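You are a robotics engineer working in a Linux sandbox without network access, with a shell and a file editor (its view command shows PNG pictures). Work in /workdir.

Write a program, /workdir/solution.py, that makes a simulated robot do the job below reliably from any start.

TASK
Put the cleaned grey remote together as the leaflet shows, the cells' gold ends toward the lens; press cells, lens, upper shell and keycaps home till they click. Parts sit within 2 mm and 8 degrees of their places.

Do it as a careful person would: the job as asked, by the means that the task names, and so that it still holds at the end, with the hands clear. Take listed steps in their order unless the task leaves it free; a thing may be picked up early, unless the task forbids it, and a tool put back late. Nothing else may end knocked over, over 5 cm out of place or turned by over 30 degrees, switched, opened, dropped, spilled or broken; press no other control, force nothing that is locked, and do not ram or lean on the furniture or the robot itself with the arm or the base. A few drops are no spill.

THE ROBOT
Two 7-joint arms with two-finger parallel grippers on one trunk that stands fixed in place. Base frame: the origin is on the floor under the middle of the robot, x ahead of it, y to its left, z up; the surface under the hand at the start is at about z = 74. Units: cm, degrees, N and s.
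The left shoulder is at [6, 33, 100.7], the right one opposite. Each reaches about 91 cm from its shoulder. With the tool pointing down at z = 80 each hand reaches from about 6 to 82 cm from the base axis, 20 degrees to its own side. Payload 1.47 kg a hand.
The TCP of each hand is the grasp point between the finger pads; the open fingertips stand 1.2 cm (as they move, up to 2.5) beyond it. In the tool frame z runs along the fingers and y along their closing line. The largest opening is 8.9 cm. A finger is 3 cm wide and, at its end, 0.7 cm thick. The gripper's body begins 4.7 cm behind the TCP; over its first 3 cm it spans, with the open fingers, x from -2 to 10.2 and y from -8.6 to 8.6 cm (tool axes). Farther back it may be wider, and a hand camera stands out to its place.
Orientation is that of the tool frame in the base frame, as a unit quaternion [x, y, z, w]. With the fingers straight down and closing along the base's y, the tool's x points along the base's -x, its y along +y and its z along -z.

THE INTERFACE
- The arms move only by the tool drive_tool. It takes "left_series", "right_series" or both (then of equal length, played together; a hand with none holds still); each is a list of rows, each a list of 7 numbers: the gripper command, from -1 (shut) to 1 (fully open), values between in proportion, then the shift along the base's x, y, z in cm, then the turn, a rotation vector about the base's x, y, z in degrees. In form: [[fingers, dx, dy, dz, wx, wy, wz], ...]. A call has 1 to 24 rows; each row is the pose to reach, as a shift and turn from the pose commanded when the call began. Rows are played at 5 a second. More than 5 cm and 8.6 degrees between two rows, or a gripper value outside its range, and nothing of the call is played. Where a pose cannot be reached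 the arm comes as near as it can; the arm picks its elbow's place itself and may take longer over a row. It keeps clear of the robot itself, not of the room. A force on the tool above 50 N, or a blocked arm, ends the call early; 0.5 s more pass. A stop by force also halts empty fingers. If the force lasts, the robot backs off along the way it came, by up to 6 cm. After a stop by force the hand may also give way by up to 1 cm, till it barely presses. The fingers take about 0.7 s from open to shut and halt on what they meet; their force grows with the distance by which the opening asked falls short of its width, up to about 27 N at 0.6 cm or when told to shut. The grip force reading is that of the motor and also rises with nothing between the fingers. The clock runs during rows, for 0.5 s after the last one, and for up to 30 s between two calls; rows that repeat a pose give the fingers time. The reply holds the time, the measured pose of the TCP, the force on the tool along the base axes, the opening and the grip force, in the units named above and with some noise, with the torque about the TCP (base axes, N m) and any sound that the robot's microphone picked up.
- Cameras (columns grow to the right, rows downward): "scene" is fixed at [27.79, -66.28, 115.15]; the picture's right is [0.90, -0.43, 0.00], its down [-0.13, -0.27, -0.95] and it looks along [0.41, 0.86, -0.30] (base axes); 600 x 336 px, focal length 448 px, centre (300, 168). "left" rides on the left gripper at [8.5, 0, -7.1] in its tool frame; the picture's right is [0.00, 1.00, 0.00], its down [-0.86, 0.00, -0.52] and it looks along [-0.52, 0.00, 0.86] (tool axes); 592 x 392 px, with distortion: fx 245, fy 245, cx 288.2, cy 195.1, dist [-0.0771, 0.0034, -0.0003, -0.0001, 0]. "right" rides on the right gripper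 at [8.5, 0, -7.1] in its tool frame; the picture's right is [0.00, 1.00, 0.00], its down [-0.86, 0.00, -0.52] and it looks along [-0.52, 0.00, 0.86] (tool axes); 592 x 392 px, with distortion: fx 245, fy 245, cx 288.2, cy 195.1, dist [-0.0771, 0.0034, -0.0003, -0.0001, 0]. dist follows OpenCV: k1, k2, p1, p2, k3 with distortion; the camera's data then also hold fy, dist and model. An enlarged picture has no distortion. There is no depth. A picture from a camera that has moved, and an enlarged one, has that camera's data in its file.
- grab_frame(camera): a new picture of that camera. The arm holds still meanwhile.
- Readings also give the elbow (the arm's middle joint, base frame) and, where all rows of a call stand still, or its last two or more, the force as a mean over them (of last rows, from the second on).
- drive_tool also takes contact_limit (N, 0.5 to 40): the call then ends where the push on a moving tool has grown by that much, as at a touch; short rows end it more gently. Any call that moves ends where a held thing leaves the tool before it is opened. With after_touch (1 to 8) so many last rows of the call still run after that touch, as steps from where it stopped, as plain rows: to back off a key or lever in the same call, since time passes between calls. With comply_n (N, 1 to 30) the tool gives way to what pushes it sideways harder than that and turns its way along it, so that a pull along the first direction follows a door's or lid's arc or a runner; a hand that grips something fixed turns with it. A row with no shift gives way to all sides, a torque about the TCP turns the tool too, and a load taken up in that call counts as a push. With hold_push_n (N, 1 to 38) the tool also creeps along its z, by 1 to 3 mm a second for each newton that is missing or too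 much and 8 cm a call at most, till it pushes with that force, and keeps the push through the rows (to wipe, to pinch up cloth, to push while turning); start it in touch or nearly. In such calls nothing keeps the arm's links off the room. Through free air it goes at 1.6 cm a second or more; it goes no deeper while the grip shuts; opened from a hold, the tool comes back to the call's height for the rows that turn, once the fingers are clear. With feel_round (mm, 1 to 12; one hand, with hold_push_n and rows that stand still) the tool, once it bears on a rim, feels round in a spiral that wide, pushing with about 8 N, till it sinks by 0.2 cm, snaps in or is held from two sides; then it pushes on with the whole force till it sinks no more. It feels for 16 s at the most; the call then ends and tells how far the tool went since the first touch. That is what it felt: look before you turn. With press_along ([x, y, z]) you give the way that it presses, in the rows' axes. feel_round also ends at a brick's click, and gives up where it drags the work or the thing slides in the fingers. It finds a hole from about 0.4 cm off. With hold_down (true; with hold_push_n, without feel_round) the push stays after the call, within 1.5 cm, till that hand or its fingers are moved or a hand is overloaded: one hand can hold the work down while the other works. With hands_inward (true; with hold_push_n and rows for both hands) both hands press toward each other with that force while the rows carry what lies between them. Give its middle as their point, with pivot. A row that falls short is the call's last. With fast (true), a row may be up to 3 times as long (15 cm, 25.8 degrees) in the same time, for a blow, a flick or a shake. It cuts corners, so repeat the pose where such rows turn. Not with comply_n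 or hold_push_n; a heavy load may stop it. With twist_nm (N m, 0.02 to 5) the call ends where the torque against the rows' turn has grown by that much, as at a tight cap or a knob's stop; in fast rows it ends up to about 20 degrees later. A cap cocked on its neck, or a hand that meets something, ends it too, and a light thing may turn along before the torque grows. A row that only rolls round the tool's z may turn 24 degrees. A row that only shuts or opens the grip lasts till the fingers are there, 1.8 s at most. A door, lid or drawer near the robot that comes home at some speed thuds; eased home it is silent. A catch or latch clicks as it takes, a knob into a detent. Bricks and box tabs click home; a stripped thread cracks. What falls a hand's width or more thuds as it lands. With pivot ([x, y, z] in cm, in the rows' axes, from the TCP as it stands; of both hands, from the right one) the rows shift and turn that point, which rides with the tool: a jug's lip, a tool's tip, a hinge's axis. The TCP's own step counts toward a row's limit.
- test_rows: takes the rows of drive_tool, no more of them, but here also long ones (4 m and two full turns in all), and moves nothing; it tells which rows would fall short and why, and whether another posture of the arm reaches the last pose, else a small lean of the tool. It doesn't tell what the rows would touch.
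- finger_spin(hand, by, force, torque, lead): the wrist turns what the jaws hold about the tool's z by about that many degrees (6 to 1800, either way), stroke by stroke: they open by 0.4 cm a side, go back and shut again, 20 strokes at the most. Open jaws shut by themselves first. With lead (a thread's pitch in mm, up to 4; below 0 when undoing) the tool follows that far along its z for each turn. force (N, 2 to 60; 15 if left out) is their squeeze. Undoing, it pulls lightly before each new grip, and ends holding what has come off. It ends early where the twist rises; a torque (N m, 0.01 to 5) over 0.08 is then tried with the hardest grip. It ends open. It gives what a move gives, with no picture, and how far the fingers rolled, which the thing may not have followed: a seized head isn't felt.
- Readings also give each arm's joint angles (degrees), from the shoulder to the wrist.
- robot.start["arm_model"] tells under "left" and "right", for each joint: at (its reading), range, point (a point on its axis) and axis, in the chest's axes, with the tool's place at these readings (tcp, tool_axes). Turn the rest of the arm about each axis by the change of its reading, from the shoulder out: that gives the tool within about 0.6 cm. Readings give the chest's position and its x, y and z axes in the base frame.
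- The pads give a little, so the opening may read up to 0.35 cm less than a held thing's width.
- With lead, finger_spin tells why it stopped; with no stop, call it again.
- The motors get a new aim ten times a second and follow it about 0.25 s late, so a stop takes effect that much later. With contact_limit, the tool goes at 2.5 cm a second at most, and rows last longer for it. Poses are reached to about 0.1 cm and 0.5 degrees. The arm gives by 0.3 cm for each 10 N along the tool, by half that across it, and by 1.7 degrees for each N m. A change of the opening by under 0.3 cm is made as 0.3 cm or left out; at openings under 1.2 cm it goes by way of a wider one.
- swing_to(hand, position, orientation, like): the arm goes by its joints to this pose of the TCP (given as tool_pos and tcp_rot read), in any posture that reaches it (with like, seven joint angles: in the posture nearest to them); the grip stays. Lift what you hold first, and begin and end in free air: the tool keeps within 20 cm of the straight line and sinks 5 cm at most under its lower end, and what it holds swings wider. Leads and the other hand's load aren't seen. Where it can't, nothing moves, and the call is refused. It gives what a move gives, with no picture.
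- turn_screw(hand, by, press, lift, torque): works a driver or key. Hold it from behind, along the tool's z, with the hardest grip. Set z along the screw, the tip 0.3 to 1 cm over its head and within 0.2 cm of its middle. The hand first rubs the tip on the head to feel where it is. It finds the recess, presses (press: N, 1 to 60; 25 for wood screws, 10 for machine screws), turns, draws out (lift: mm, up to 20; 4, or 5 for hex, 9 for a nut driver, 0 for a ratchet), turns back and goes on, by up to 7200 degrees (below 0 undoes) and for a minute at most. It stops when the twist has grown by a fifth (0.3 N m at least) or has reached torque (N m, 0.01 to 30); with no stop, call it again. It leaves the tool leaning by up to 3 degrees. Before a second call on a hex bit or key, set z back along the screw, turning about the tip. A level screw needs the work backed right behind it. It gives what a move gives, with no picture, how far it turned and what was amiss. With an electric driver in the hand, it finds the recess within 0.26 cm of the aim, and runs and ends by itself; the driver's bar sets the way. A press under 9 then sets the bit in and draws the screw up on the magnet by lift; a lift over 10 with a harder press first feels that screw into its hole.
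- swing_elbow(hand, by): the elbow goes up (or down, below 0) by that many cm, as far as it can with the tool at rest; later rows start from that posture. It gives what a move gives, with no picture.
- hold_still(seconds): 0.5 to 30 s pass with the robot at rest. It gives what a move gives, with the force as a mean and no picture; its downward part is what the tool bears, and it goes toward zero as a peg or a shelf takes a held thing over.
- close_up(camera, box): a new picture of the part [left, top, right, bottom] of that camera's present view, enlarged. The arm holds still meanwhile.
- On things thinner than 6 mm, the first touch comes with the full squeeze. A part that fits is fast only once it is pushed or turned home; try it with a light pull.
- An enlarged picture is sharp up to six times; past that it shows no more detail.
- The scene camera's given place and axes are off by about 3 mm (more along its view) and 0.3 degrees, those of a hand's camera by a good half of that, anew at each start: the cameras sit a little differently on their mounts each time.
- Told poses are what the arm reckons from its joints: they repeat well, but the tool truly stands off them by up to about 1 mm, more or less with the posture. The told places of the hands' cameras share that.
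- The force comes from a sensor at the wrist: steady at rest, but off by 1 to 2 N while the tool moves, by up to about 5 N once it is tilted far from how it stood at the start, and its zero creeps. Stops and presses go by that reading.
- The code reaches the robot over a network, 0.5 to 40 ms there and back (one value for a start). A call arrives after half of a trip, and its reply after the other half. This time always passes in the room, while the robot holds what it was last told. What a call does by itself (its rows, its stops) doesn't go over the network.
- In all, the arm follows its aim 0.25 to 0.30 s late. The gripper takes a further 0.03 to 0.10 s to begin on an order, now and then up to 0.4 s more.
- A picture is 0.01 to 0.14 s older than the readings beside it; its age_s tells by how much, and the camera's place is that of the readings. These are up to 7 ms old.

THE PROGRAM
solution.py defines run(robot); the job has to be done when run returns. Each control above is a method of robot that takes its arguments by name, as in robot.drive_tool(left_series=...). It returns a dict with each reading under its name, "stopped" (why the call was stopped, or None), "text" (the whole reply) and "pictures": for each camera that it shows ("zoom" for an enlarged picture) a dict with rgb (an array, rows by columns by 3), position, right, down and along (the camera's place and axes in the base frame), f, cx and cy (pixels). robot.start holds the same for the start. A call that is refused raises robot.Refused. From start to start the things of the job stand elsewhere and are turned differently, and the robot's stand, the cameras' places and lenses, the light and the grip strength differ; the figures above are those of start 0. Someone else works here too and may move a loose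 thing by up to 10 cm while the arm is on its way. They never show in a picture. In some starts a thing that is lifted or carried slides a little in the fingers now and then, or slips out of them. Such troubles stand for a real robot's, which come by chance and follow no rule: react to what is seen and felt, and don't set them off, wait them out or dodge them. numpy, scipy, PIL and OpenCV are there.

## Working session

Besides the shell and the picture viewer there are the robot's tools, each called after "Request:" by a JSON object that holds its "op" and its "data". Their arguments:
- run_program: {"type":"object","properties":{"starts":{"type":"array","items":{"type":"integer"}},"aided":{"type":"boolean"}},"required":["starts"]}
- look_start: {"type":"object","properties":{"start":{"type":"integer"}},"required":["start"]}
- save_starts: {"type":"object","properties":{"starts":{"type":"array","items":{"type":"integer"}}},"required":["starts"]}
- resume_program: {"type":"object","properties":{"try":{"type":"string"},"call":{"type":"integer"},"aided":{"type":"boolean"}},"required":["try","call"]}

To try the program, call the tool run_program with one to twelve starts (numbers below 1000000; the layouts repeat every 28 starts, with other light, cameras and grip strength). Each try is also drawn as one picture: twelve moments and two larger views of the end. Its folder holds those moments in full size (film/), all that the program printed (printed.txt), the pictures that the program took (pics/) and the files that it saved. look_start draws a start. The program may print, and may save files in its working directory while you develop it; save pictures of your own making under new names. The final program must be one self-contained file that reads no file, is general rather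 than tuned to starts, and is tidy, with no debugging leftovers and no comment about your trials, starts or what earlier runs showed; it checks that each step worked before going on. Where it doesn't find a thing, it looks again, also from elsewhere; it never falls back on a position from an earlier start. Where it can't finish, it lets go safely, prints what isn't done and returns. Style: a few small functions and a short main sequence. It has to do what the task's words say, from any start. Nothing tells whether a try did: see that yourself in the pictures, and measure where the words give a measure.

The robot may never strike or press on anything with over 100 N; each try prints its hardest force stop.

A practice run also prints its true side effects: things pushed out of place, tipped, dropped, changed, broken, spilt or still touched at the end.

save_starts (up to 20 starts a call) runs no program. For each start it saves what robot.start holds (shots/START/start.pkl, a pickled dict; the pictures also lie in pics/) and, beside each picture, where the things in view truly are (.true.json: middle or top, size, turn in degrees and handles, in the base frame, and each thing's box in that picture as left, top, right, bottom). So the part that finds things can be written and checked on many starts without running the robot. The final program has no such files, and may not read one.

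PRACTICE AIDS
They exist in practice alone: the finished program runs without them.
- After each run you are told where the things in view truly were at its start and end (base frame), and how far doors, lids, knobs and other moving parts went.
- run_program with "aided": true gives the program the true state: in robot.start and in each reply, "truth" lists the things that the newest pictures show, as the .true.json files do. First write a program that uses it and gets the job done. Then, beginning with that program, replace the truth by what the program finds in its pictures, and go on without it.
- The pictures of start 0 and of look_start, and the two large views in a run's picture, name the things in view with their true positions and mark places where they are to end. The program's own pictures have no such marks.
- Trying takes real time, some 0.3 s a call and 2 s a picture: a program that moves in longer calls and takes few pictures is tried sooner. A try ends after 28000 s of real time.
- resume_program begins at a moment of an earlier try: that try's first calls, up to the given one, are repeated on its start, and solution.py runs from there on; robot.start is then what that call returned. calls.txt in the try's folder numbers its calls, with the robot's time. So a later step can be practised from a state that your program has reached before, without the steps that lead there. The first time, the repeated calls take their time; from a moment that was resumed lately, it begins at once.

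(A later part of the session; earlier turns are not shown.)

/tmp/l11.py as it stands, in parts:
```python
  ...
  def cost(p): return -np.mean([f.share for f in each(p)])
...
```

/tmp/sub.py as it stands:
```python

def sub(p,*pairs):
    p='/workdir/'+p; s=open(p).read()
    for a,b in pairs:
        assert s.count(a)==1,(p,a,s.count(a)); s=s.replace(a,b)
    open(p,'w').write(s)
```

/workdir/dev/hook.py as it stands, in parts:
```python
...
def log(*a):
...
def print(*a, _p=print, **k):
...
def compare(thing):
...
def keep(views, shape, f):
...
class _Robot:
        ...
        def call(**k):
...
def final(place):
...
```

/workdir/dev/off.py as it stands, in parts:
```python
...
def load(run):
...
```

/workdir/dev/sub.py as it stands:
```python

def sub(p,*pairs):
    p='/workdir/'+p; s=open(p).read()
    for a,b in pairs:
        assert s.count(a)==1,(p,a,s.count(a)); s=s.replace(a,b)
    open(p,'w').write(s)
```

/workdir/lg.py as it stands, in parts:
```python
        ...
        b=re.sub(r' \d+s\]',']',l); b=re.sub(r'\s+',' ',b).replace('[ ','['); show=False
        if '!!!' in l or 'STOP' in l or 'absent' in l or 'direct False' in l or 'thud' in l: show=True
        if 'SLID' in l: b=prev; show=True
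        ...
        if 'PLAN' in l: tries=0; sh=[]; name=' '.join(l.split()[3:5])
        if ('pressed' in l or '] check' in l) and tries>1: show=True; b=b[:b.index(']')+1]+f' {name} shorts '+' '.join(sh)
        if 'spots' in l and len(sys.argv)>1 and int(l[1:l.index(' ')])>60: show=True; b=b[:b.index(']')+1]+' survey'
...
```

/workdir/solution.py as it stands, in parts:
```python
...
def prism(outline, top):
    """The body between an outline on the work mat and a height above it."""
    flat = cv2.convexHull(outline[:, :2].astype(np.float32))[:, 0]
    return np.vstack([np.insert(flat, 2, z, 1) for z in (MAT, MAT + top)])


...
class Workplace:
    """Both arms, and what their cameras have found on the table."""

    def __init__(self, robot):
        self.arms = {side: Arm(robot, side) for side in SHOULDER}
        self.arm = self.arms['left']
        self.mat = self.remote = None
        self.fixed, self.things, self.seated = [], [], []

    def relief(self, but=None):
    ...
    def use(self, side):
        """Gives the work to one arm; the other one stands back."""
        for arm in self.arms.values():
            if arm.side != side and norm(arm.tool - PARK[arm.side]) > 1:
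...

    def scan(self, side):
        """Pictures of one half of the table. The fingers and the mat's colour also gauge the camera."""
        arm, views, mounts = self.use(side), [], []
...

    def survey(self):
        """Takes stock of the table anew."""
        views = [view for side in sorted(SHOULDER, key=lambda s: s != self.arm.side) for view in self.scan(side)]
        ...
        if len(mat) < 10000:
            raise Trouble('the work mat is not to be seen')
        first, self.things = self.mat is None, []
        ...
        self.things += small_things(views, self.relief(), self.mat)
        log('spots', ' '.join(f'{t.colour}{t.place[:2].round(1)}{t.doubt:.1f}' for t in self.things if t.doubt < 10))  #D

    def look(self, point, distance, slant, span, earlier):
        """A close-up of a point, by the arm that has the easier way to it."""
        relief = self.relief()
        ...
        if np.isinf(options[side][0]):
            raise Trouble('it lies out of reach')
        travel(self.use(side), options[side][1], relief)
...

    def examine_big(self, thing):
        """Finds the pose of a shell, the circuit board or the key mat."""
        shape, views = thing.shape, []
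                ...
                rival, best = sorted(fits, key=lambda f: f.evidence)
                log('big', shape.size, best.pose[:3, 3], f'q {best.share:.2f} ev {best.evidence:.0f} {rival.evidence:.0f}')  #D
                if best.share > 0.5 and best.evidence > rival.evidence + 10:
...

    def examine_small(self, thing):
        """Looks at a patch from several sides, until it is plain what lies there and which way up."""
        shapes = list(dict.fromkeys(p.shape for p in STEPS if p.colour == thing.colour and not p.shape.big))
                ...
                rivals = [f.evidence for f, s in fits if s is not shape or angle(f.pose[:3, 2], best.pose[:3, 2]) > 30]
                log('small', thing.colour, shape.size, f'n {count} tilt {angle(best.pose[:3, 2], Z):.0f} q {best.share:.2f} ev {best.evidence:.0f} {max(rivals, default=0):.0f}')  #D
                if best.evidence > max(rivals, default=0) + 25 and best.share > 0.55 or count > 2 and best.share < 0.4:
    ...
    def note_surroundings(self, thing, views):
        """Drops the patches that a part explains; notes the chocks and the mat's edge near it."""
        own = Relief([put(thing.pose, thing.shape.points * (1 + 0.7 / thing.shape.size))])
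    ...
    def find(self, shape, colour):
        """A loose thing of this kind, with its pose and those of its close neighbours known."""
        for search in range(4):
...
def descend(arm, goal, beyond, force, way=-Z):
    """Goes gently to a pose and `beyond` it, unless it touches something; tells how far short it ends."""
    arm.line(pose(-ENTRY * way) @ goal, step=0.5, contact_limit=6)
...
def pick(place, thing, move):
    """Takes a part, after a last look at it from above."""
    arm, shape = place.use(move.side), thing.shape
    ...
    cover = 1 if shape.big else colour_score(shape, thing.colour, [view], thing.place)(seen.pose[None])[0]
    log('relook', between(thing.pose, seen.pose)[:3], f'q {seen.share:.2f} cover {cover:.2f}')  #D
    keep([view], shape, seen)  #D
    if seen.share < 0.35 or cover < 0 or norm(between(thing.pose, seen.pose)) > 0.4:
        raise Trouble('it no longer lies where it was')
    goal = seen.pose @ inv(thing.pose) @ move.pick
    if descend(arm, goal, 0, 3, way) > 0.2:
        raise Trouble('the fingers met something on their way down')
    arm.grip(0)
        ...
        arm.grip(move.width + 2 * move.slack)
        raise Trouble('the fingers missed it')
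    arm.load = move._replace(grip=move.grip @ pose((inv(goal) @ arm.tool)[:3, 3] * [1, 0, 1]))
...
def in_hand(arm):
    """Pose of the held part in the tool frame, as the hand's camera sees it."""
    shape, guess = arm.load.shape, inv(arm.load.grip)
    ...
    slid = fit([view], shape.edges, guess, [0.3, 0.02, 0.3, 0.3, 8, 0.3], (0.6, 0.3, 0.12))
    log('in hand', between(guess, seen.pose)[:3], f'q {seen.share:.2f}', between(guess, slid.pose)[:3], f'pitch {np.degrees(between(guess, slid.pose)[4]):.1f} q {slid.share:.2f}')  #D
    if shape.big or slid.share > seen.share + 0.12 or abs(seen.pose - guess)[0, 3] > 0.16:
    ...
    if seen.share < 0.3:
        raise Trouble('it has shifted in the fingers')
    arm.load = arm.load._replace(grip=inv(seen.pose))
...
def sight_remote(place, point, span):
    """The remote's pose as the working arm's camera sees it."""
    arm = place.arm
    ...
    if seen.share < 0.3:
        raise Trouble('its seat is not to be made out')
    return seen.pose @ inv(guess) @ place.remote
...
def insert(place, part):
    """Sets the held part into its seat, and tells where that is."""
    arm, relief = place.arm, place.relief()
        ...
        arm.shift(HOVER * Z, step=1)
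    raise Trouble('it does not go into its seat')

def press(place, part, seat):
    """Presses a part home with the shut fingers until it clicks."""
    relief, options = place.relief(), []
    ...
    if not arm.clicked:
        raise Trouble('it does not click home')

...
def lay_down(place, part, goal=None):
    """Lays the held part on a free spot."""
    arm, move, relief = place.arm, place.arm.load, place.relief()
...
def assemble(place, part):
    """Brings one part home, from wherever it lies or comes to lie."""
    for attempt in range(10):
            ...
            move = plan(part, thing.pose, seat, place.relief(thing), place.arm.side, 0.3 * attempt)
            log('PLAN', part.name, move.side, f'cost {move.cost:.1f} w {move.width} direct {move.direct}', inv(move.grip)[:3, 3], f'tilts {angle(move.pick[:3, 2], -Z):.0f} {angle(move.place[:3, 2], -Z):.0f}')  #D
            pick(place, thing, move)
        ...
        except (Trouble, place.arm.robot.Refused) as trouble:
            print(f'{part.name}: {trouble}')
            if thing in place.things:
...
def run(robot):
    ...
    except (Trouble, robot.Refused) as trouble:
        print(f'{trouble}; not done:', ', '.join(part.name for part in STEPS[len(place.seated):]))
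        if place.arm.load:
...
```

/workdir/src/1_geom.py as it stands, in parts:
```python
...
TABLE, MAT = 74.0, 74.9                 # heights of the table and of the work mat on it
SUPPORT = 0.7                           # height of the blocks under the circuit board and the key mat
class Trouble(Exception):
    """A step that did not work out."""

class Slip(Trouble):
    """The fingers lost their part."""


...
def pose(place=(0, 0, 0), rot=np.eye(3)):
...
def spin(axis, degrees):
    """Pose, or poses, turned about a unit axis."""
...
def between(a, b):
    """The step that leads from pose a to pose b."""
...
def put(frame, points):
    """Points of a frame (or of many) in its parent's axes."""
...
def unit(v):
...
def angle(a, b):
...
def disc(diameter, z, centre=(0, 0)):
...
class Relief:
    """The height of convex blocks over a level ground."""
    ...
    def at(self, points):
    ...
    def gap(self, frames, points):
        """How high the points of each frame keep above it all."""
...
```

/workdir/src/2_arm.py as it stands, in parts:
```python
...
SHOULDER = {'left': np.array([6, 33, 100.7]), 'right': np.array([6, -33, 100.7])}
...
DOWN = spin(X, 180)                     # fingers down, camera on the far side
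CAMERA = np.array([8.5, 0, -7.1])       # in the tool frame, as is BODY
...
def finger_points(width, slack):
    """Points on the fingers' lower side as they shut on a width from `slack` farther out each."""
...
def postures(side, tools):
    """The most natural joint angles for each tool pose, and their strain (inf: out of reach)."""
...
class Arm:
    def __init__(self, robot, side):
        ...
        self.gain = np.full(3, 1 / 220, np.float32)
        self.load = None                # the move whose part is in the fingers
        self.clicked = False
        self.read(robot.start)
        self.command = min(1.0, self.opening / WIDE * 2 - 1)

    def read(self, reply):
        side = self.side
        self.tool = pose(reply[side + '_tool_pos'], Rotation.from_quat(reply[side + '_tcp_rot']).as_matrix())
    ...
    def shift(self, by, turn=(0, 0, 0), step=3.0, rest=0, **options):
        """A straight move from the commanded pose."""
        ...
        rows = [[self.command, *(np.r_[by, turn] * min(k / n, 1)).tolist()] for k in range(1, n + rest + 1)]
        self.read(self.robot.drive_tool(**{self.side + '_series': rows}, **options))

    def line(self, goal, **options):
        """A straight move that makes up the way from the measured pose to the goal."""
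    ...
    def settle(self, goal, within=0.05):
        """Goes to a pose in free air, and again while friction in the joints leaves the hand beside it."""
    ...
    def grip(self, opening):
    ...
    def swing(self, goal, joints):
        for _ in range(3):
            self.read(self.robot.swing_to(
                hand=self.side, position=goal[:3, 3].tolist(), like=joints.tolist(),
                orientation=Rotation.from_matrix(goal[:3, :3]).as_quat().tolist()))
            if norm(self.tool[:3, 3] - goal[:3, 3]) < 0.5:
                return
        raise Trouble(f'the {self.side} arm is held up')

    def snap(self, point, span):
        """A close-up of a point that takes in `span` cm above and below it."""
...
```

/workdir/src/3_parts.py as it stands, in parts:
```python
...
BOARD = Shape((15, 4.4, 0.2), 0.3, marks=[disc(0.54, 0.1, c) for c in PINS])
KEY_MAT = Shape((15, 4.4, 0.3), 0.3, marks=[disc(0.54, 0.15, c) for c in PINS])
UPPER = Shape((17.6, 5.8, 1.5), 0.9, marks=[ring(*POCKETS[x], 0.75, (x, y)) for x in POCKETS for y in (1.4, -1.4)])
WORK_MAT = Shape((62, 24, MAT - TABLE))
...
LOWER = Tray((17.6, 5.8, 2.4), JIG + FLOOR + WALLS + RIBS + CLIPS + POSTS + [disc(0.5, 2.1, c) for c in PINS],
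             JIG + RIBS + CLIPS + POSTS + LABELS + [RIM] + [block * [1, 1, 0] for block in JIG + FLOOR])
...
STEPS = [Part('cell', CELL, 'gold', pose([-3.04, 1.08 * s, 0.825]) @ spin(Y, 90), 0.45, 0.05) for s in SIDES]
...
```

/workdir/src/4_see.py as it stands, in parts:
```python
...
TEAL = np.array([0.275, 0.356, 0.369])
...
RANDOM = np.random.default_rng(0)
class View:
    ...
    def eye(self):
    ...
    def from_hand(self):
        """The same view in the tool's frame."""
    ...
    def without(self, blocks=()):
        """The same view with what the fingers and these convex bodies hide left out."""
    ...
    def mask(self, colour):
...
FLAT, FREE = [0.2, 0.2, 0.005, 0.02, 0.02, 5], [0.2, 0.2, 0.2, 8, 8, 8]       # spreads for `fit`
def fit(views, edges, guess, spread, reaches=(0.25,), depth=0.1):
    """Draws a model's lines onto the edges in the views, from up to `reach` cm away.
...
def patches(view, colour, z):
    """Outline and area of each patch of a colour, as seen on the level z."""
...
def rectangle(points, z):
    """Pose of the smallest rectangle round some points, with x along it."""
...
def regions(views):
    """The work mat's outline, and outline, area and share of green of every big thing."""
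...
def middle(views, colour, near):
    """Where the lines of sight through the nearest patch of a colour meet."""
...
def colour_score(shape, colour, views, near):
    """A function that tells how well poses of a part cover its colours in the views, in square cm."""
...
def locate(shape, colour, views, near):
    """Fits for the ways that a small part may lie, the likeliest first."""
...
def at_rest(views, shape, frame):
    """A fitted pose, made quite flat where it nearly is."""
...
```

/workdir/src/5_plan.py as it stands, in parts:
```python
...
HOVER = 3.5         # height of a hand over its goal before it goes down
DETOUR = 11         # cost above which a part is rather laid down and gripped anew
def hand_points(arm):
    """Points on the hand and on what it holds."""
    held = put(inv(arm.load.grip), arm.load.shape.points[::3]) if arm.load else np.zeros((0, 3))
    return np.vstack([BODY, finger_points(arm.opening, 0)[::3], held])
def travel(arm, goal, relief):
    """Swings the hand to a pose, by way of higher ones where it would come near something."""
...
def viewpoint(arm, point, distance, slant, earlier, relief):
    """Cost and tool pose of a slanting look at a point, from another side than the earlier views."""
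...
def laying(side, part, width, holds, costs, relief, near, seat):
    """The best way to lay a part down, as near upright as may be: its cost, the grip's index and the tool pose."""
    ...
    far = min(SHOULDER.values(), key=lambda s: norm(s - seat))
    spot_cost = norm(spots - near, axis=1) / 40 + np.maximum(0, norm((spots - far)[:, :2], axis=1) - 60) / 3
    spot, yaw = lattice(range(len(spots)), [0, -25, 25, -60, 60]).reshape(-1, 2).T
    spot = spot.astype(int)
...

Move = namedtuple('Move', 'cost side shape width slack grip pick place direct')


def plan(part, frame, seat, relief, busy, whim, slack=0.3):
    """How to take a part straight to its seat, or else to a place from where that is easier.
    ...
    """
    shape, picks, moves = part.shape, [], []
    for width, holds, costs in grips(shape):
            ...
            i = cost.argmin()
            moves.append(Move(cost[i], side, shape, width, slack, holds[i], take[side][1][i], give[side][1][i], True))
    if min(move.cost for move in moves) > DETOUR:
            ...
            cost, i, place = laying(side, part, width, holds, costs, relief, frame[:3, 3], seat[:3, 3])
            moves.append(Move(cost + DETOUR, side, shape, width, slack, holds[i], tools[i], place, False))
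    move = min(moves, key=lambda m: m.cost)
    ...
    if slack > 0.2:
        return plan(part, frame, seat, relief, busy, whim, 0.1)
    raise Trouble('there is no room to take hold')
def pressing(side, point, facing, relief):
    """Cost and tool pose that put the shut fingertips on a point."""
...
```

View /tmp/a.png

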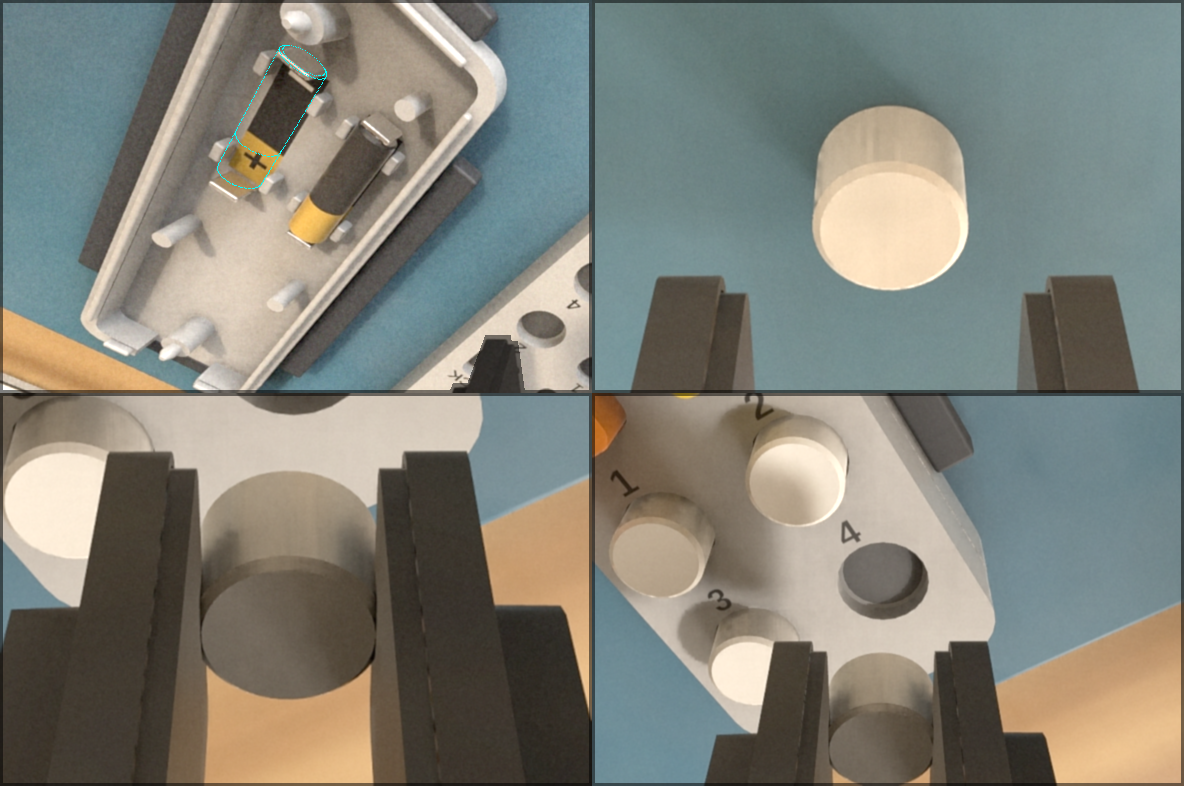

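```bash
cd /workdir && cp -r src /tmp/src_020 && python3 - <<'E'
exec(open('dev/sub.py').read())
sub('src/1_geom.py',('''class Slip(Trouble):
    """The fingers lost their part."""
''','''class Lost(Exception):
    """A part that cannot be found or fitted."""
'''))
sub('src/2_arm.py',
('''        self.read(robot.start)
''','''        self.read(robot.start)
        self.home = self.tool
'''),
('''            self.load = None
            raise Slip('it slipped out of the fingers')
''','''            self.unload()
            raise Trouble('it slipped out of the fingers')

    @property
    def held(self):
        return self.tool @ inv(self.load.grip)

    def unload(self):
        self.load.thing.forget(self.held)
        self.load = None
'''),
('''        for _ in range(3):
            self.read(self.robot.swing_to(
                hand=self.side, position=goal[:3, 3].tolist(), like=joints.tolist(),
                orientation=Rotation.from_matrix(goal[:3, :3]).as_quat().tolist()))
''','''        for _ in range(3):
            try:
                self.read(self.robot.swing_to(
                    hand=self.side, position=goal[:3, 3].tolist(), like=joints.tolist(),
                    orientation=Rotation.from_matrix(goal[:3, :3]).as_quat().tolist()))
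            except self.robot.Refused:
                log('REFUSED swing', self.joints, joints, goal[:3, 3])  #D
                self.line(goal, contact_limit=10)
'''))
sub('src/5_plan.py',
('''put(inv(arm.load.grip), arm.load.shape.points[::3])''','''put(inv(arm.load.grip), arm.load.thing.shape.points[::3])'''),
('''spot_cost = norm(spots - near, axis=1) / 40 + np.maximum(0, norm((spots - far)[:, :2], axis=1) - 60) / 3''',
 '''spot_cost = norm(spots - near, axis=1) / 40 + np.maximum(0, norm((spots - far)[:, :2], axis=1) - 60) / 3
    spot_cost += 0.3 * RANDOM.random(len(spots))'''),
("""'cost side shape width slack grip pick place direct')""","""'cost side thing width slack grip pick place direct')"""),
("def plan(part, frame, seat, relief, busy, whim, slack=0.3):","def plan(part, thing, seat, relief, busy, whim, slack=0.3):"),
("shape, picks, moves = part.shape, [], []","shape, frame, picks, moves = part.shape, thing.pose, [], []"),
("Move(cost[i], side, shape,","Move(cost[i], side, thing,"),
("Move(cost + DETOUR, side, shape,","Move(cost + DETOUR, side, thing,"),
("return plan(part, frame, seat,","return plan(part, thing, seat,"))
E
cat > src/6_job.py <<'E'


# ---------------------------------------------------------------- the workplace

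PARK = {'left': pose([36, 45, 102]) @ DOWN, 'right': pose([36, -45, 102]) @ DOWN}
UNLIKELY = 10       # doubt from which a thing is taken to be there only after a look at it


class Thing:
    """A loose thing: a patch of colour or a guess at first, a shape with its pose after a close look."""

    def __init__(self, colour, block, shape=None, frame=None):
        self.colour, self.block, self.shape, self.pose = colour, block, shape, frame
        self.known, self.doubt = False, 0

    @property
    def place(self):
        return (self.block.min(0) + self.block.max(0)) / 2

    def put_at(self, shape, frame):
        self.shape, self.pose, self.block = shape, frame, put(frame, shape.points)
        self.known, self.doubt = True, min(0, self.doubt)

    def forget(self, frame):
        """Marks it for a new look, at or below a pose."""
        points = put(frame, self.shape.points)
        self.block = prism(points, np.clip(points[:, 2].max() - MAT, 0.2, 2.7))
        self.pose, self.known, self.doubt = frame, False, -1


def prism(outline, top):
    """The body between an outline on the work mat and a height above it."""
    flat = cv2.convexHull(outline[:, :2].astype(np.float32))[:, 0]
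    return np.vstack([np.insert(flat, 2, z, 1) for z in (MAT, MAT + top)])


def small_things(views, ground, mat):
    """One thing for each small patch of a part's colour. Those on something else or in its shadow are unlikely."""
    things = []
    for colour in sorted({part.colour for part in STEPS}):
        found = [patch for view in views for patch in patches(view, colour, MAT + 0.65) if 0.3 < patch[1] < 12]
        for outline, area in sorted(found, key=lambda patch: -patch[1]):
            thing = Thing(colour, prism(outline, 1.45))
            below = np.percentile(ground.at(outline), 90 if colour == 'black' else 50) - MAT
            beyond = norm(np.maximum(0, abs(put(inv(mat), [thing.place])[0]) - WORK_MAT.size / 2))
            thing.doubt = abs(np.log(area / 3)) + beyond / 5 + UNLIKELY * (below > 0.2)
            if below < 4 and thing.place[1] > -48 and all(
                    norm(other.place - thing.place) > 1.7 for other in things if other.colour == colour):
                things.append(thing)
    return things


class Workplace:
    """Both arms, and what their cameras have found on the table."""

    def __init__(self, robot):
        self.arms = {side: Arm(robot, side) for side in SHOULDER}
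        self.arm = self.arms['left']
        self.mat = self.remote = None
        self.fixed, self.things, self.seated = [], [], []

    def relief(self, but=None):
        blocks = self.fixed + [t.block for t in self.things + self.seated if t is not but and t.doubt < UNLIKELY]
        return Relief(blocks + ([] if self.mat is None else [put(self.mat, WORK_MAT.points)]))

    def use(self, side):
        """Gives the work to one arm; the other one stands back."""
        for arm in self.arms.values():
            if arm.side != side and norm(arm.tool - PARK[arm.side]) > 1:
                travel(arm, PARK[arm.side], self.relief())
        self.arm = self.arms[side]
        return self.arm

    def scan(self, side):
        """Pictures of one half of the table. The fingers and the mat's colour also gauge the camera."""
        arm, views, mounts = self.use(side), [], []
        arm.grip(5)
        rows = [(50, 12), (59, 23), (69, 33)]
        for (x, tilt), y in zip(rows + rows[::-1], np.repeat([33, 11], 3) * np.sign(SHOULDER[side][1])):
            tools = pose([x, y, 106] + RANDOM.uniform(-2, 2, (12, 3))) @ spin(Y, -tilt) @ DOWN @ pose(-CAMERA)
            travel(arm, tools[postures(side, tools)[1].argmin()], self.relief())
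            views.append(arm.snap(put(arm.tool, [CAMERA + [-7, 0, 32.3]])[0], 12).without())
            if self.mat is None and x != 59:
                close = arm.snap(put(arm.tool, [[1, 0, 1]])[0], 2.6).from_hand()
                mounts.append(arm.camera - fit([close], finger_edges, np.eye(4), [0.3] * 3 + [0.01] * 3, (0.45,), 1e-4).pose[:3, 3])
        if mounts:
            arm.camera = np.median(mounts, 0)
            arm.gain = np.float32(TEAL / np.median(np.vstack([view.rgb[view.mask('teal')] for view in views]), 0))
            log('gauge', side, arm.camera - CAMERA, np.ptp(mounts, axis=0), 1 / arm.gain)  #D
        return views

    def survey(self):
        """Takes stock of the table anew."""
        views = [view for side in sorted(SHOULDER, key=lambda s: s != self.arm.side) for view in self.scan(side)]
        mat, big = regions(views)
        if len(mat) < 10000:
            raise Trouble('the work mat is not to be seen')
        first, self.things = self.mat is None, []
        if first:
            self.mat = rectangle(mat, (TABLE + MAT) / 2)
        for outline, area, green in big:
            place = outline.mean(0)
            log('region', place, round(area), round(green, 2))  #D
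            if place[0] > self.mat[0, 3] + 14 and green < 0.5:
                self.fixed += [prism(outline, 0) + [0.56 * k, 0, k] for k in range(26)] * first     # the leaflet leans back
            elif 45 < area < 160 and (self.remote is None or norm(place - self.remote[:3, 3]) > 3):
                shape = BOARD if green > 0.5 else KEY_MAT if area < 88 else UPPER if area < 117 or not first else LOWER
                guess = rectangle(outline, MAT + 0.8 * (shape is not LOWER))
                self.things.append(Thing('green' if shape is BOARD else 'white', prism(outline, 2.1), shape, guess))
        self.things += small_things(views, self.relief(), self.mat)
        log('spots', ' '.join(f'{t.colour}{t.place[:2].round(1)}{t.doubt:.1f}' for t in self.things if t.doubt < 10))  #D

    def look(self, point, distance, slant, span, earlier):
        """A close-up of a point, by the arm that has the easier way to it."""
        relief = self.relief()
        options = {side: viewpoint(arm, point, distance, slant, earlier, relief) for side, arm in self.arms.items()}
        side = min(options, key=lambda s: options[s][0] + 2 * (s != self.arm.side))
        if np.isinf(options[side][0]):
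            raise Trouble('it lies out of reach')
        travel(self.use(side), options[side][1], relief)
        return self.arm.snap(point, span).without()

    def examine_big(self, thing):
        """Finds the pose of a shell, the circuit board or the key mat."""
        shape, views = thing.shape, []
        for count in range(1, 5):
            views.append(self.look(thing.place, 27, 22, 9.5, views))
            if count > 1:
                fits = [fit(views, shape.edges, thing.pose @ spin(Z, turn), [0.4, 0.4, 0.4, 2, 2, 2], (0.45, 0.2)) for turn in (0, 180)]
                rival, best = sorted(fits, key=lambda f: f.evidence)
                log('big', shape.size, best.pose[:3, 3], f'q {best.share:.2f} ev {best.evidence:.0f} {rival.evidence:.0f}')  #D
                if best.share > 0.55 and best.evidence > rival.evidence + 10:
                    break
        keep(views, shape, best)  #D
        if best.share > 0.45:
            thing.put_at(shape, at_rest(views, shape, best.pose))
            compare(thing)  #D

    def examine_small(self, thing):
        """Looks at a patch from several sides, until it is plain what lies there and which way up."""
        shapes = list(dict.fromkeys(p.shape for p in STEPS if p.colour == thing.colour and not p.shape.big))
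        near, views = thing.place, []
        for count in range(1, 6):
            views.append(self.look(near, 16, 42, 1.1 + 0.7 * shapes[0].size.max(), views))
            if not any(area > 0.25 for _, area in patches(views[0], thing.colour, near[2])):
                log('absent', thing.colour, near)  #D
                return
            near = middle(views, thing.colour, near)
            if count > 1:
                fits = [(f, shape) for shape in shapes for f in locate(shape, thing.colour, views, near)]
                best, shape = max(fits, key=lambda pair: pair[0].evidence)
                rivals = [f.evidence for f, s in fits if s is not shape or angle(f.pose[:3, 2], best.pose[:3, 2]) > 30]
                log('small', thing.colour, shape.size, f'n {count} tilt {angle(best.pose[:3, 2], Z):.0f} q {best.share:.2f} ev {best.evidence:.0f} {max(rivals, default=0):.0f}')  #D
                if best.evidence > max(rivals, default=0) + 20 and best.share > 0.62 or count > 2 and best.share < 0.5:
                    break
        keep(views, shape, best)  #D
        if best.share > 0.55 and all(norm(t.place - best.pose[:3, 3]) > 0.7 for t in self.things + self.seated if t.known):
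            frame = at_rest(views, shape, best.pose)
            thing.put_at(shape, frame @ spin(Z, np.degrees(np.arctan2(frame[2, 1], frame[2, 0])) * shape.round))
            compare(thing)  #D
            self.note_surroundings(thing, views)

    def note_surroundings(self, thing, views):
        """Drops the patches that a part explains; notes the chocks and the mat's edge near it."""
        own = Relief([put(thing.pose, thing.shape.points * (1 + 0.7 / thing.shape.size))])
        self.things = [t for t in self.things if t.shape or own.at(t.place) == TABLE]
        views = [view.without([thing.block]) for view in views]
        self.mat = fit(views, WORK_MAT.edges, self.remote @ pose([0, 0, (TABLE - MAT) / 2]) @ spin(Z, 90),
                       [0.2, 0.2, 0.01, 0.01, 0.01, 0.3], (0.35,)).pose
        for view in views:
            for outline, area in patches(view, 'black', MAT + 0.17):
                speck = outline.mean(0)
                if 0.04 < area < 0.5 and (abs(put(inv(self.mat), [speck])[0, :2]) < WORK_MAT.size[:2] / 2 - 1).all() \
                        and norm(speck - self.remote[:3, 3]) > 10:
                    self.fixed.append(disc(0.5, MAT + 0.33, speck[:2]))

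    def examine(self, thing):
        """Gets to know a thing, or strikes it off the list."""
        if thing in self.things and not thing.known:
            try:
                (self.examine_big if thing.shape and thing.shape.big else self.examine_small)(thing)
            except Trouble as trouble:
                print(f'something {thing.colour}: {trouble}')
            if not thing.known:
                self.things.remove(thing)

    def find(self, shape, colour):
        """A loose thing of this kind, with its pose and those of its close neighbours known."""
        for search in range(4):
            if search:
                self.survey()
            for thing in sorted(self.things, key=lambda t: t.doubt):
                if thing.colour == colour and (thing.shape is shape or not (thing.shape or shape.big)) \
                        and (thing.doubt < UNLIKELY or search):
                    self.examine(thing)
                if thing.known and (thing.shape, thing.colour) == (shape, colour):
                    for other in sorted(self.things, key=lambda t: t.colour != 'gold'):
                        beside = put(inv(thing.pose), np.insert(other.block[:, :2], 2, thing.place[2], 1))
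                        if not other.shape and other.doubt < UNLIKELY and shape is not LOWER \
                                and norm(np.maximum(0, abs(beside) - np.minimum(shape.size / 2, 2.9)), axis=1).min() < 1.3:
                            self.examine(other)
                    return thing
        raise Lost('a part is nowhere to be seen')

    def find_remote(self):
        shell = self.find(LOWER, 'white')
        self.things.remove(shell)
        self.remote = shell.pose
        self.fixed += [put(self.remote, block) for block in LOWER.blocks]


# ---------------------------------------------------------------- the job

ENTRY = 1.5         # height over its goal from which a hand goes down slowly


def descend(arm, goal, beyond, force, way=-Z):
    """Goes gently to a pose and `beyond` it, unless it touches something; tells how far short it ends."""
    arm.line(pose(-ENTRY * way) @ goal, step=0.5, contact_limit=6)
    if not arm.stopped:
        arm.settle(pose(-ENTRY * way) @ goal)
        arm.line(pose(beyond * way) @ goal, step=0.1, contact_limit=force)
    log('descend', (arm.tool - goal)[:3, 3], arm.force, arm.stopped)  #D
    return (goal - arm.tool)[:3, 3] @ way


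def pick(place, move):
    """Takes a part, after a last look at it from above."""
    arm, thing, shape = place.use(move.side), move.thing, move.thing.shape
    across = move.pick[:3, 1]
    way = unit(across * across[2] - Z)
    arm.grip(move.width + 2 * move.slack)
    travel(arm, pose(-HOVER * way) @ move.pick, place.relief())
    view = arm.snap(thing.place, 1.2 + 0.4 * shape.size.max()).without()
    seen = fit([view], shape.edges, thing.pose, FLAT, (0.3, 0.1))
    cover = 1 if shape.big else colour_score(shape, thing.colour, [view], thing.place)(seen.pose[None])[0]
    log('relook', between(thing.pose, seen.pose)[:3], f'q {seen.share:.2f} cover {cover:.2f}')  #D
    keep([view], shape, seen)  #D
    if seen.share < 0.4 or cover < 0 or norm(between(thing.pose, seen.pose)) > 0.4:
        raise Trouble('it no longer lies where it was')
    goal = seen.pose @ inv(thing.pose) @ move.pick
    if descend(arm, goal, 0, 3, way) > 0.2:
        raise Trouble('the fingers met something on their way down')
    arm.grip(0)
    log('closed', arm.opening, arm.force)  #D
    if not -0.4 < arm.opening - move.width < 0.25:
        arm.grip(max(move.width, arm.opening) + 2 * move.slack)
        raise Trouble('the fingers missed it')
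    arm.load = move._replace(grip=move.grip @ pose((inv(goal) @ arm.tool)[:3, 3] * [1, 0, 1]))
    thing.doubt = UNLIKELY
    if shape.big and abs(thing.block[:, 2].min() - MAT - SUPPORT) < 0.1:
        place.fixed.append(prism(thing.block, SUPPORT))
    arm.shift(-HOVER * way, step=1)
    for either in place.arms.values():
        either.clicked = False


def in_hand(arm):
    """Pose of the held part in the tool frame, as the hand's camera sees it."""
    shape, guess = arm.load.thing.shape, inv(arm.load.grip)
    view = arm.snap(put(arm.tool, [guess[:3, 3] + 2 * X * shape.big])[0], 0.9 + 0.33 * shape.size.max()).without().from_hand()
    firm = fit([view], shape.edges, guess, [0.1, 0.02, 0.05, 0.3, 1, 0.3], (0.2, 0.1), 0.05)
    slid = fit([view], shape.edges, guess, [0.3, 0.02, 0.3, 0.3, 8, 0.3], (0.6, 0.3, 0.12), 0.05)
    seen = slid if slid.share > firm.share + 0.06 else firm
    log('in hand', between(guess, firm.pose)[:3], f'q {firm.share:.2f}', between(guess, slid.pose)[:3], f'pitch {np.degrees(between(guess, slid.pose)[4]):.1f} q {slid.share:.2f}')  #D
    if seen is slid: log('SLID')  #D
    keep([view], shape, seen)  #D
    if seen.share < 0.4:
        raise Trouble('it has shifted in the fingers')
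    arm.load = arm.load._replace(grip=inv(seen.pose))
    return seen.pose


def sight_remote(place, point, span):
    """The remote's pose as the working arm's camera sees it."""
    arm = place.arm
    upper = [thing for thing in place.seated if thing.shape is UPPER]
    shape, guess = (UPPER, upper[0].pose) if upper else (LOWER, place.remote)
    hidden = [thing.block for thing in place.seated[place.seated.index(upper[0]) + 1 if upper else 0:]]
    view = arm.snap(point, span).without(hidden + [put(arm.held, arm.load.thing.shape.points)])
    seen = fit([view], shape.edges, guess, [0.15, 0.15, 0.003, 0.02, 0.02, 0.4], (0.3, 0.1))
    log('remote', between(guess, seen.pose)[:3], np.degrees(between(guess, seen.pose)[3:]), f'q {seen.share:.2f} d {seen.shifts[0, 2]:.2f}')  #D
    keep([view], shape, seen)  #D
    if seen.share < 0.35:
        raise Trouble('its seat is not to be made out')
    return seen.pose @ inv(guess) @ place.remote


def let_go(arm):
    width = arm.load.width
    arm.unload()
    arm.grip(width + 0.55)
    arm.shift(HOVER * Z, step=1)


def insert(place, part):
    """Sets the held part into its seat, and tells where that is."""
    arm, relief = place.arm, place.relief()
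    aside = place.remote[:3, 1] * np.sign(SHOULDER[arm.side][1]) * 7 * part.shape.big
    for offset in (0, 0.09, -0.09, 0.17, -0.17):        # along the line of sight, where the camera is least sure
        travel(arm, pose(HOVER * Z + aside) @ arm.load.place, relief)
        held = in_hand(arm)
        seat = sight_remote(place, (place.remote @ part.seat)[:3, 3], 7 if part.shape.big else 4) @ part.seat
        tools = pose(part.proud * Z) @ seat @ part.shape.turns @ inv(held)
        goal = min(tools, key=lambda tool: norm((tool - arm.tool)[:3, :3]))
        arm.load = arm.load._replace(place=goal)
        goal = pose(offset * unit(goal[:3, 0] * [1, 1, 0])) @ goal
        rest = max(0, -relief.gap(goal[None], finger_points(arm.load.width, 0))[0])
        if np.isinf(postures(arm.side, goal[None])[1][0]):
            break
        if part.shape.big:
            arm.line(pose(HOVER * Z) @ goal)
        short = descend(arm, goal, 0.3, 2.5)
        log('short', round(short, 2), 'rest', round(rest, 2))  #D
        if short < min(rest, part.drop + 0.1) + 0.2:
            let_go(arm)
            return seat
        arm.shift(HOVER * Z, step=1)
    raise Trouble('it does not go into its seat')


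def press(place, part, seat):
    """Presses a part home with the shut fingers until it clicks."""
    relief, options = place.relief(), []
    top = np.r_[seat[:2, 3], put(seat, part.shape.points)[:, 2].max() + part.proud]
    for side, arm in place.arms.items():
        costs, tools = pressing(side, top, place.remote[:3, :3], relief)
        costs += norm(tools[:, :3, :3] - arm.tool[:3, :3], axis=(1, 2)) / 2 + 2 * (arm is not place.arm)
        options.append((costs.min(), side, tools[costs.argmin()]))
    _, side, goal = min(options)
    clicked = any(arm.clicked for arm in place.arms.values())
    arm = place.use(side)
    arm.clicked = clicked
    arm.grip(0)
    travel(arm, pose(2.2 * Z) @ goal, relief)
    rest = arm.force
    short = descend(arm, goal, 0.4, 3)
    way, depth = -Z - 0.27 * unit((top - SHOULDER[arm.side]) * [1, 1, 0]), 0
    while short < 0.35 and not arm.clicked and norm(arm.force - rest) < 40 and depth < 3:
        arm.shift(0.25 * way)
        depth += 0.25
    log('pressed', arm.clicked, (arm.tool - goal)[:3, 3], arm.force - rest, depth)  #D
    arm.shift(-depth * way + HOVER * Z, step=1)
    if not arm.clicked:
        raise Trouble('it does not click home')


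def lay_down(place, part, goal=None):
    """Lays the held part on a free spot."""
    arm, move, relief = place.arm, place.arm.load, place.relief()
    if goal is None:
        seat = (place.remote @ part.seat)[:3, 3]
        goal = laying(arm.side, part, move.width, move.grip[None], np.zeros(1), relief, arm.tool[:3, 3], seat)[2]
    if goal is not None:
        travel(arm, pose(HOVER * Z) @ goal, relief)
        descend(arm, goal, 0.4, 2)
    let_go(arm)


def in_seat(part, frame, seat):
    off = put(frame @ part.shape.turns, part.shape.points) - put(seat, part.shape.points)
    log('in seat?', min(off, key=norm).min(0), min(off, key=norm).max(0)) if norm((frame - seat)[:3, 3]) < 2 else 0  #D
    return ((norm(off[..., :2], axis=2) < 0.3) & (off[..., 2] < part.proud + 0.25)).all(1).any()


def advance(place, part, thing, whim):
    """Brings a part one move nearer to its seat, and tells whether it is known to be home."""
    seat = place.remote @ part.seat
    if not in_seat(part, thing.pose, seat):
        move = plan(part, thing, seat, place.relief(thing), place.arm.side, whim)
        log('PLAN', part.name, move.side, f'cost {move.cost:.1f} w {move.width} direct {move.direct}', inv(move.grip)[:3, 3], f'tilts {angle(move.pick[:3, 2], -Z):.0f} {angle(move.place[:3, 2], -Z):.0f}')  #D
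        pick(place, move)
        if not move.direct:
            lay_down(place, part, move.place)
            return False
        seat = insert(place, part)
        if not part.proud:
            return False
    if part.proud:
        thing.put_at(part.shape, place.remote @ part.seat)
        press(place, part, seat)
    return True


def assemble(place, part):
    """Brings one part home, from wherever it lies or comes to lie."""
    mishaps, stuck = 0, False
    for _ in range(16):
        thing = None
        try:
            if stuck:
                place.arm.shift(HOVER * Z, step=1)
            stuck = False
            if place.arm.load:
                lay_down(place, part)
            thing = place.find(part.shape, part.colour)
            if advance(place, part, thing, 0.4 * mishaps):
                thing.put_at(part.shape, place.remote @ part.seat)
                place.seated.append(place.things.pop(place.things.index(thing)))
                log('HOME', part.name)  #D
                return
        except (Trouble, place.arm.robot.Refused) as trouble:
            print(f'{part.name}: {trouble}')
            mishaps, stuck = mishaps + 1, True
            if thing and thing.known and not place.arm.load:
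                thing.forget(thing.pose)
    raise Lost(f'the {part.name} cannot be fitted')


def run(robot):
    place = Workplace(robot)
    try:
        place.find_remote()
        for part in STEPS:
            assemble(place, part)
    except (Lost, Trouble, robot.Refused) as trouble:
        print(f'{trouble}; not done:', ', '.join(part.name for part in STEPS[len(place.seated):]))
        if place.arm.load:
            lay_down(place, STEPS[len(place.seated)])
    final(place)  #D
    for side in sorted(SHOULDER, key=lambda s: s != place.arm.side):
        travel(place.arms[side], place.arms[side].home, place.relief())
E
./build.sh
```

```text
1326 solution.py
```

```bash
cd /workdir && python3 - <<'E'
exec(open('dev/sub.py').read())
sub('src/2_arm.py',
('''    def read(self, reply):
''','''    def call(self, control, **arguments):
        try:
            self.read(getattr(self.robot, control)(**arguments))
        except self.robot.Refused as refusal:
            raise Refusal(refusal)

    def read(self, reply):
'''),
("self.read(self.robot.drive_tool(**{self.side + '_series': rows}, **options))","self.call('drive_tool', **{self.side + '_series': rows}, **options)"),
('''                self.read(self.robot.swing_to(
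                    hand=self.side, position=goal[:3, 3].tolist(), like=joints.tolist(),
                    orientation=Rotation.from_matrix(goal[:3, :3]).as_quat().tolist()))
            except self.robot.Refused:
''','''                self.call('swing_to', hand=self.side, position=goal[:3, 3].tolist(), like=joints.tolist(),
                          orientation=Rotation.from_matrix(goal[:3, :3]).as_quat().tolist())
            except Refusal:
'''))
sub('src/1_geom.py',('''class Lost(Exception):''','''class Refusal(Trouble):
    """A move that the robot would not make."""


class Lost(Exception):'''))
sub('src/6_job.py',
('''        if len(mat) < 10000:
            raise Trouble('the work mat is not to be seen')
''','''        if len(mat) < 10000:
            return print('the work mat is not to be seen')
'''),
("UPPER if area < 117 or not first else LOWER","UPPER if area < 117 or self.seated else LOWER"),
('''def press(place, part, seat):
    """Presses a part home with the shut fingers until it clicks."""
    relief, options = place.relief(), []
''','''def press(place, part, seat, relief):
    """Presses a part home with the shut fingers until it clicks."""
    options = []
'''),
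('''        thing.put_at(part.shape, place.remote @ part.seat)
        press(place, part, seat)
''','''        press(place, part, seat, place.relief(thing))
'''),
("except (Trouble, place.arm.robot.Refused) as trouble:","except Trouble as trouble:"),
('''def run(robot):''','''def withdraw(place):
    """Lays down what is still held, and takes both hands back to where they began."""
    try:
        if place.arm.load:
            lay_down(place, STEPS[len(place.seated)])
        final(place)  #D
        for arm in sorted(place.arms.values(), key=lambda arm: arm is not place.arm):
            travel(arm, arm.home, place.relief())
    except Trouble as trouble:
        print('on the way back:', trouble)


def run(robot):'''),
('''    except (Lost, Trouble, robot.Refused) as trouble:
        print(f'{trouble}; not done:', ', '.join(part.name for part in STEPS[len(place.seated):]))
        if place.arm.load:
            lay_down(place, STEPS[len(place.seated)])
    final(place)  #D
    for side in sorted(SHOULDER, key=lambda s: s != place.arm.side):
        travel(place.arms[side], place.arms[side].home, place.relief())
''','''    except (Lost, Trouble) as trouble:
        print(f'{trouble}; not done:', ', '.join(part.name for part in STEPS[len(place.seated):]))
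    withdraw(place)
'''))
s=open('lg.py').read()
s=s.replace("if '!!!' in l or","if '!!!' in l or 'REFUSED' in l or").replace("('pressed' in l or '] check' in l)","('] HOME' in l)")
open('lg.py','w').write(s)
E
./build.sh; python3 -m pyflakes solution.py 2>/dev/null | head
```

```text
1342 solution.py
```

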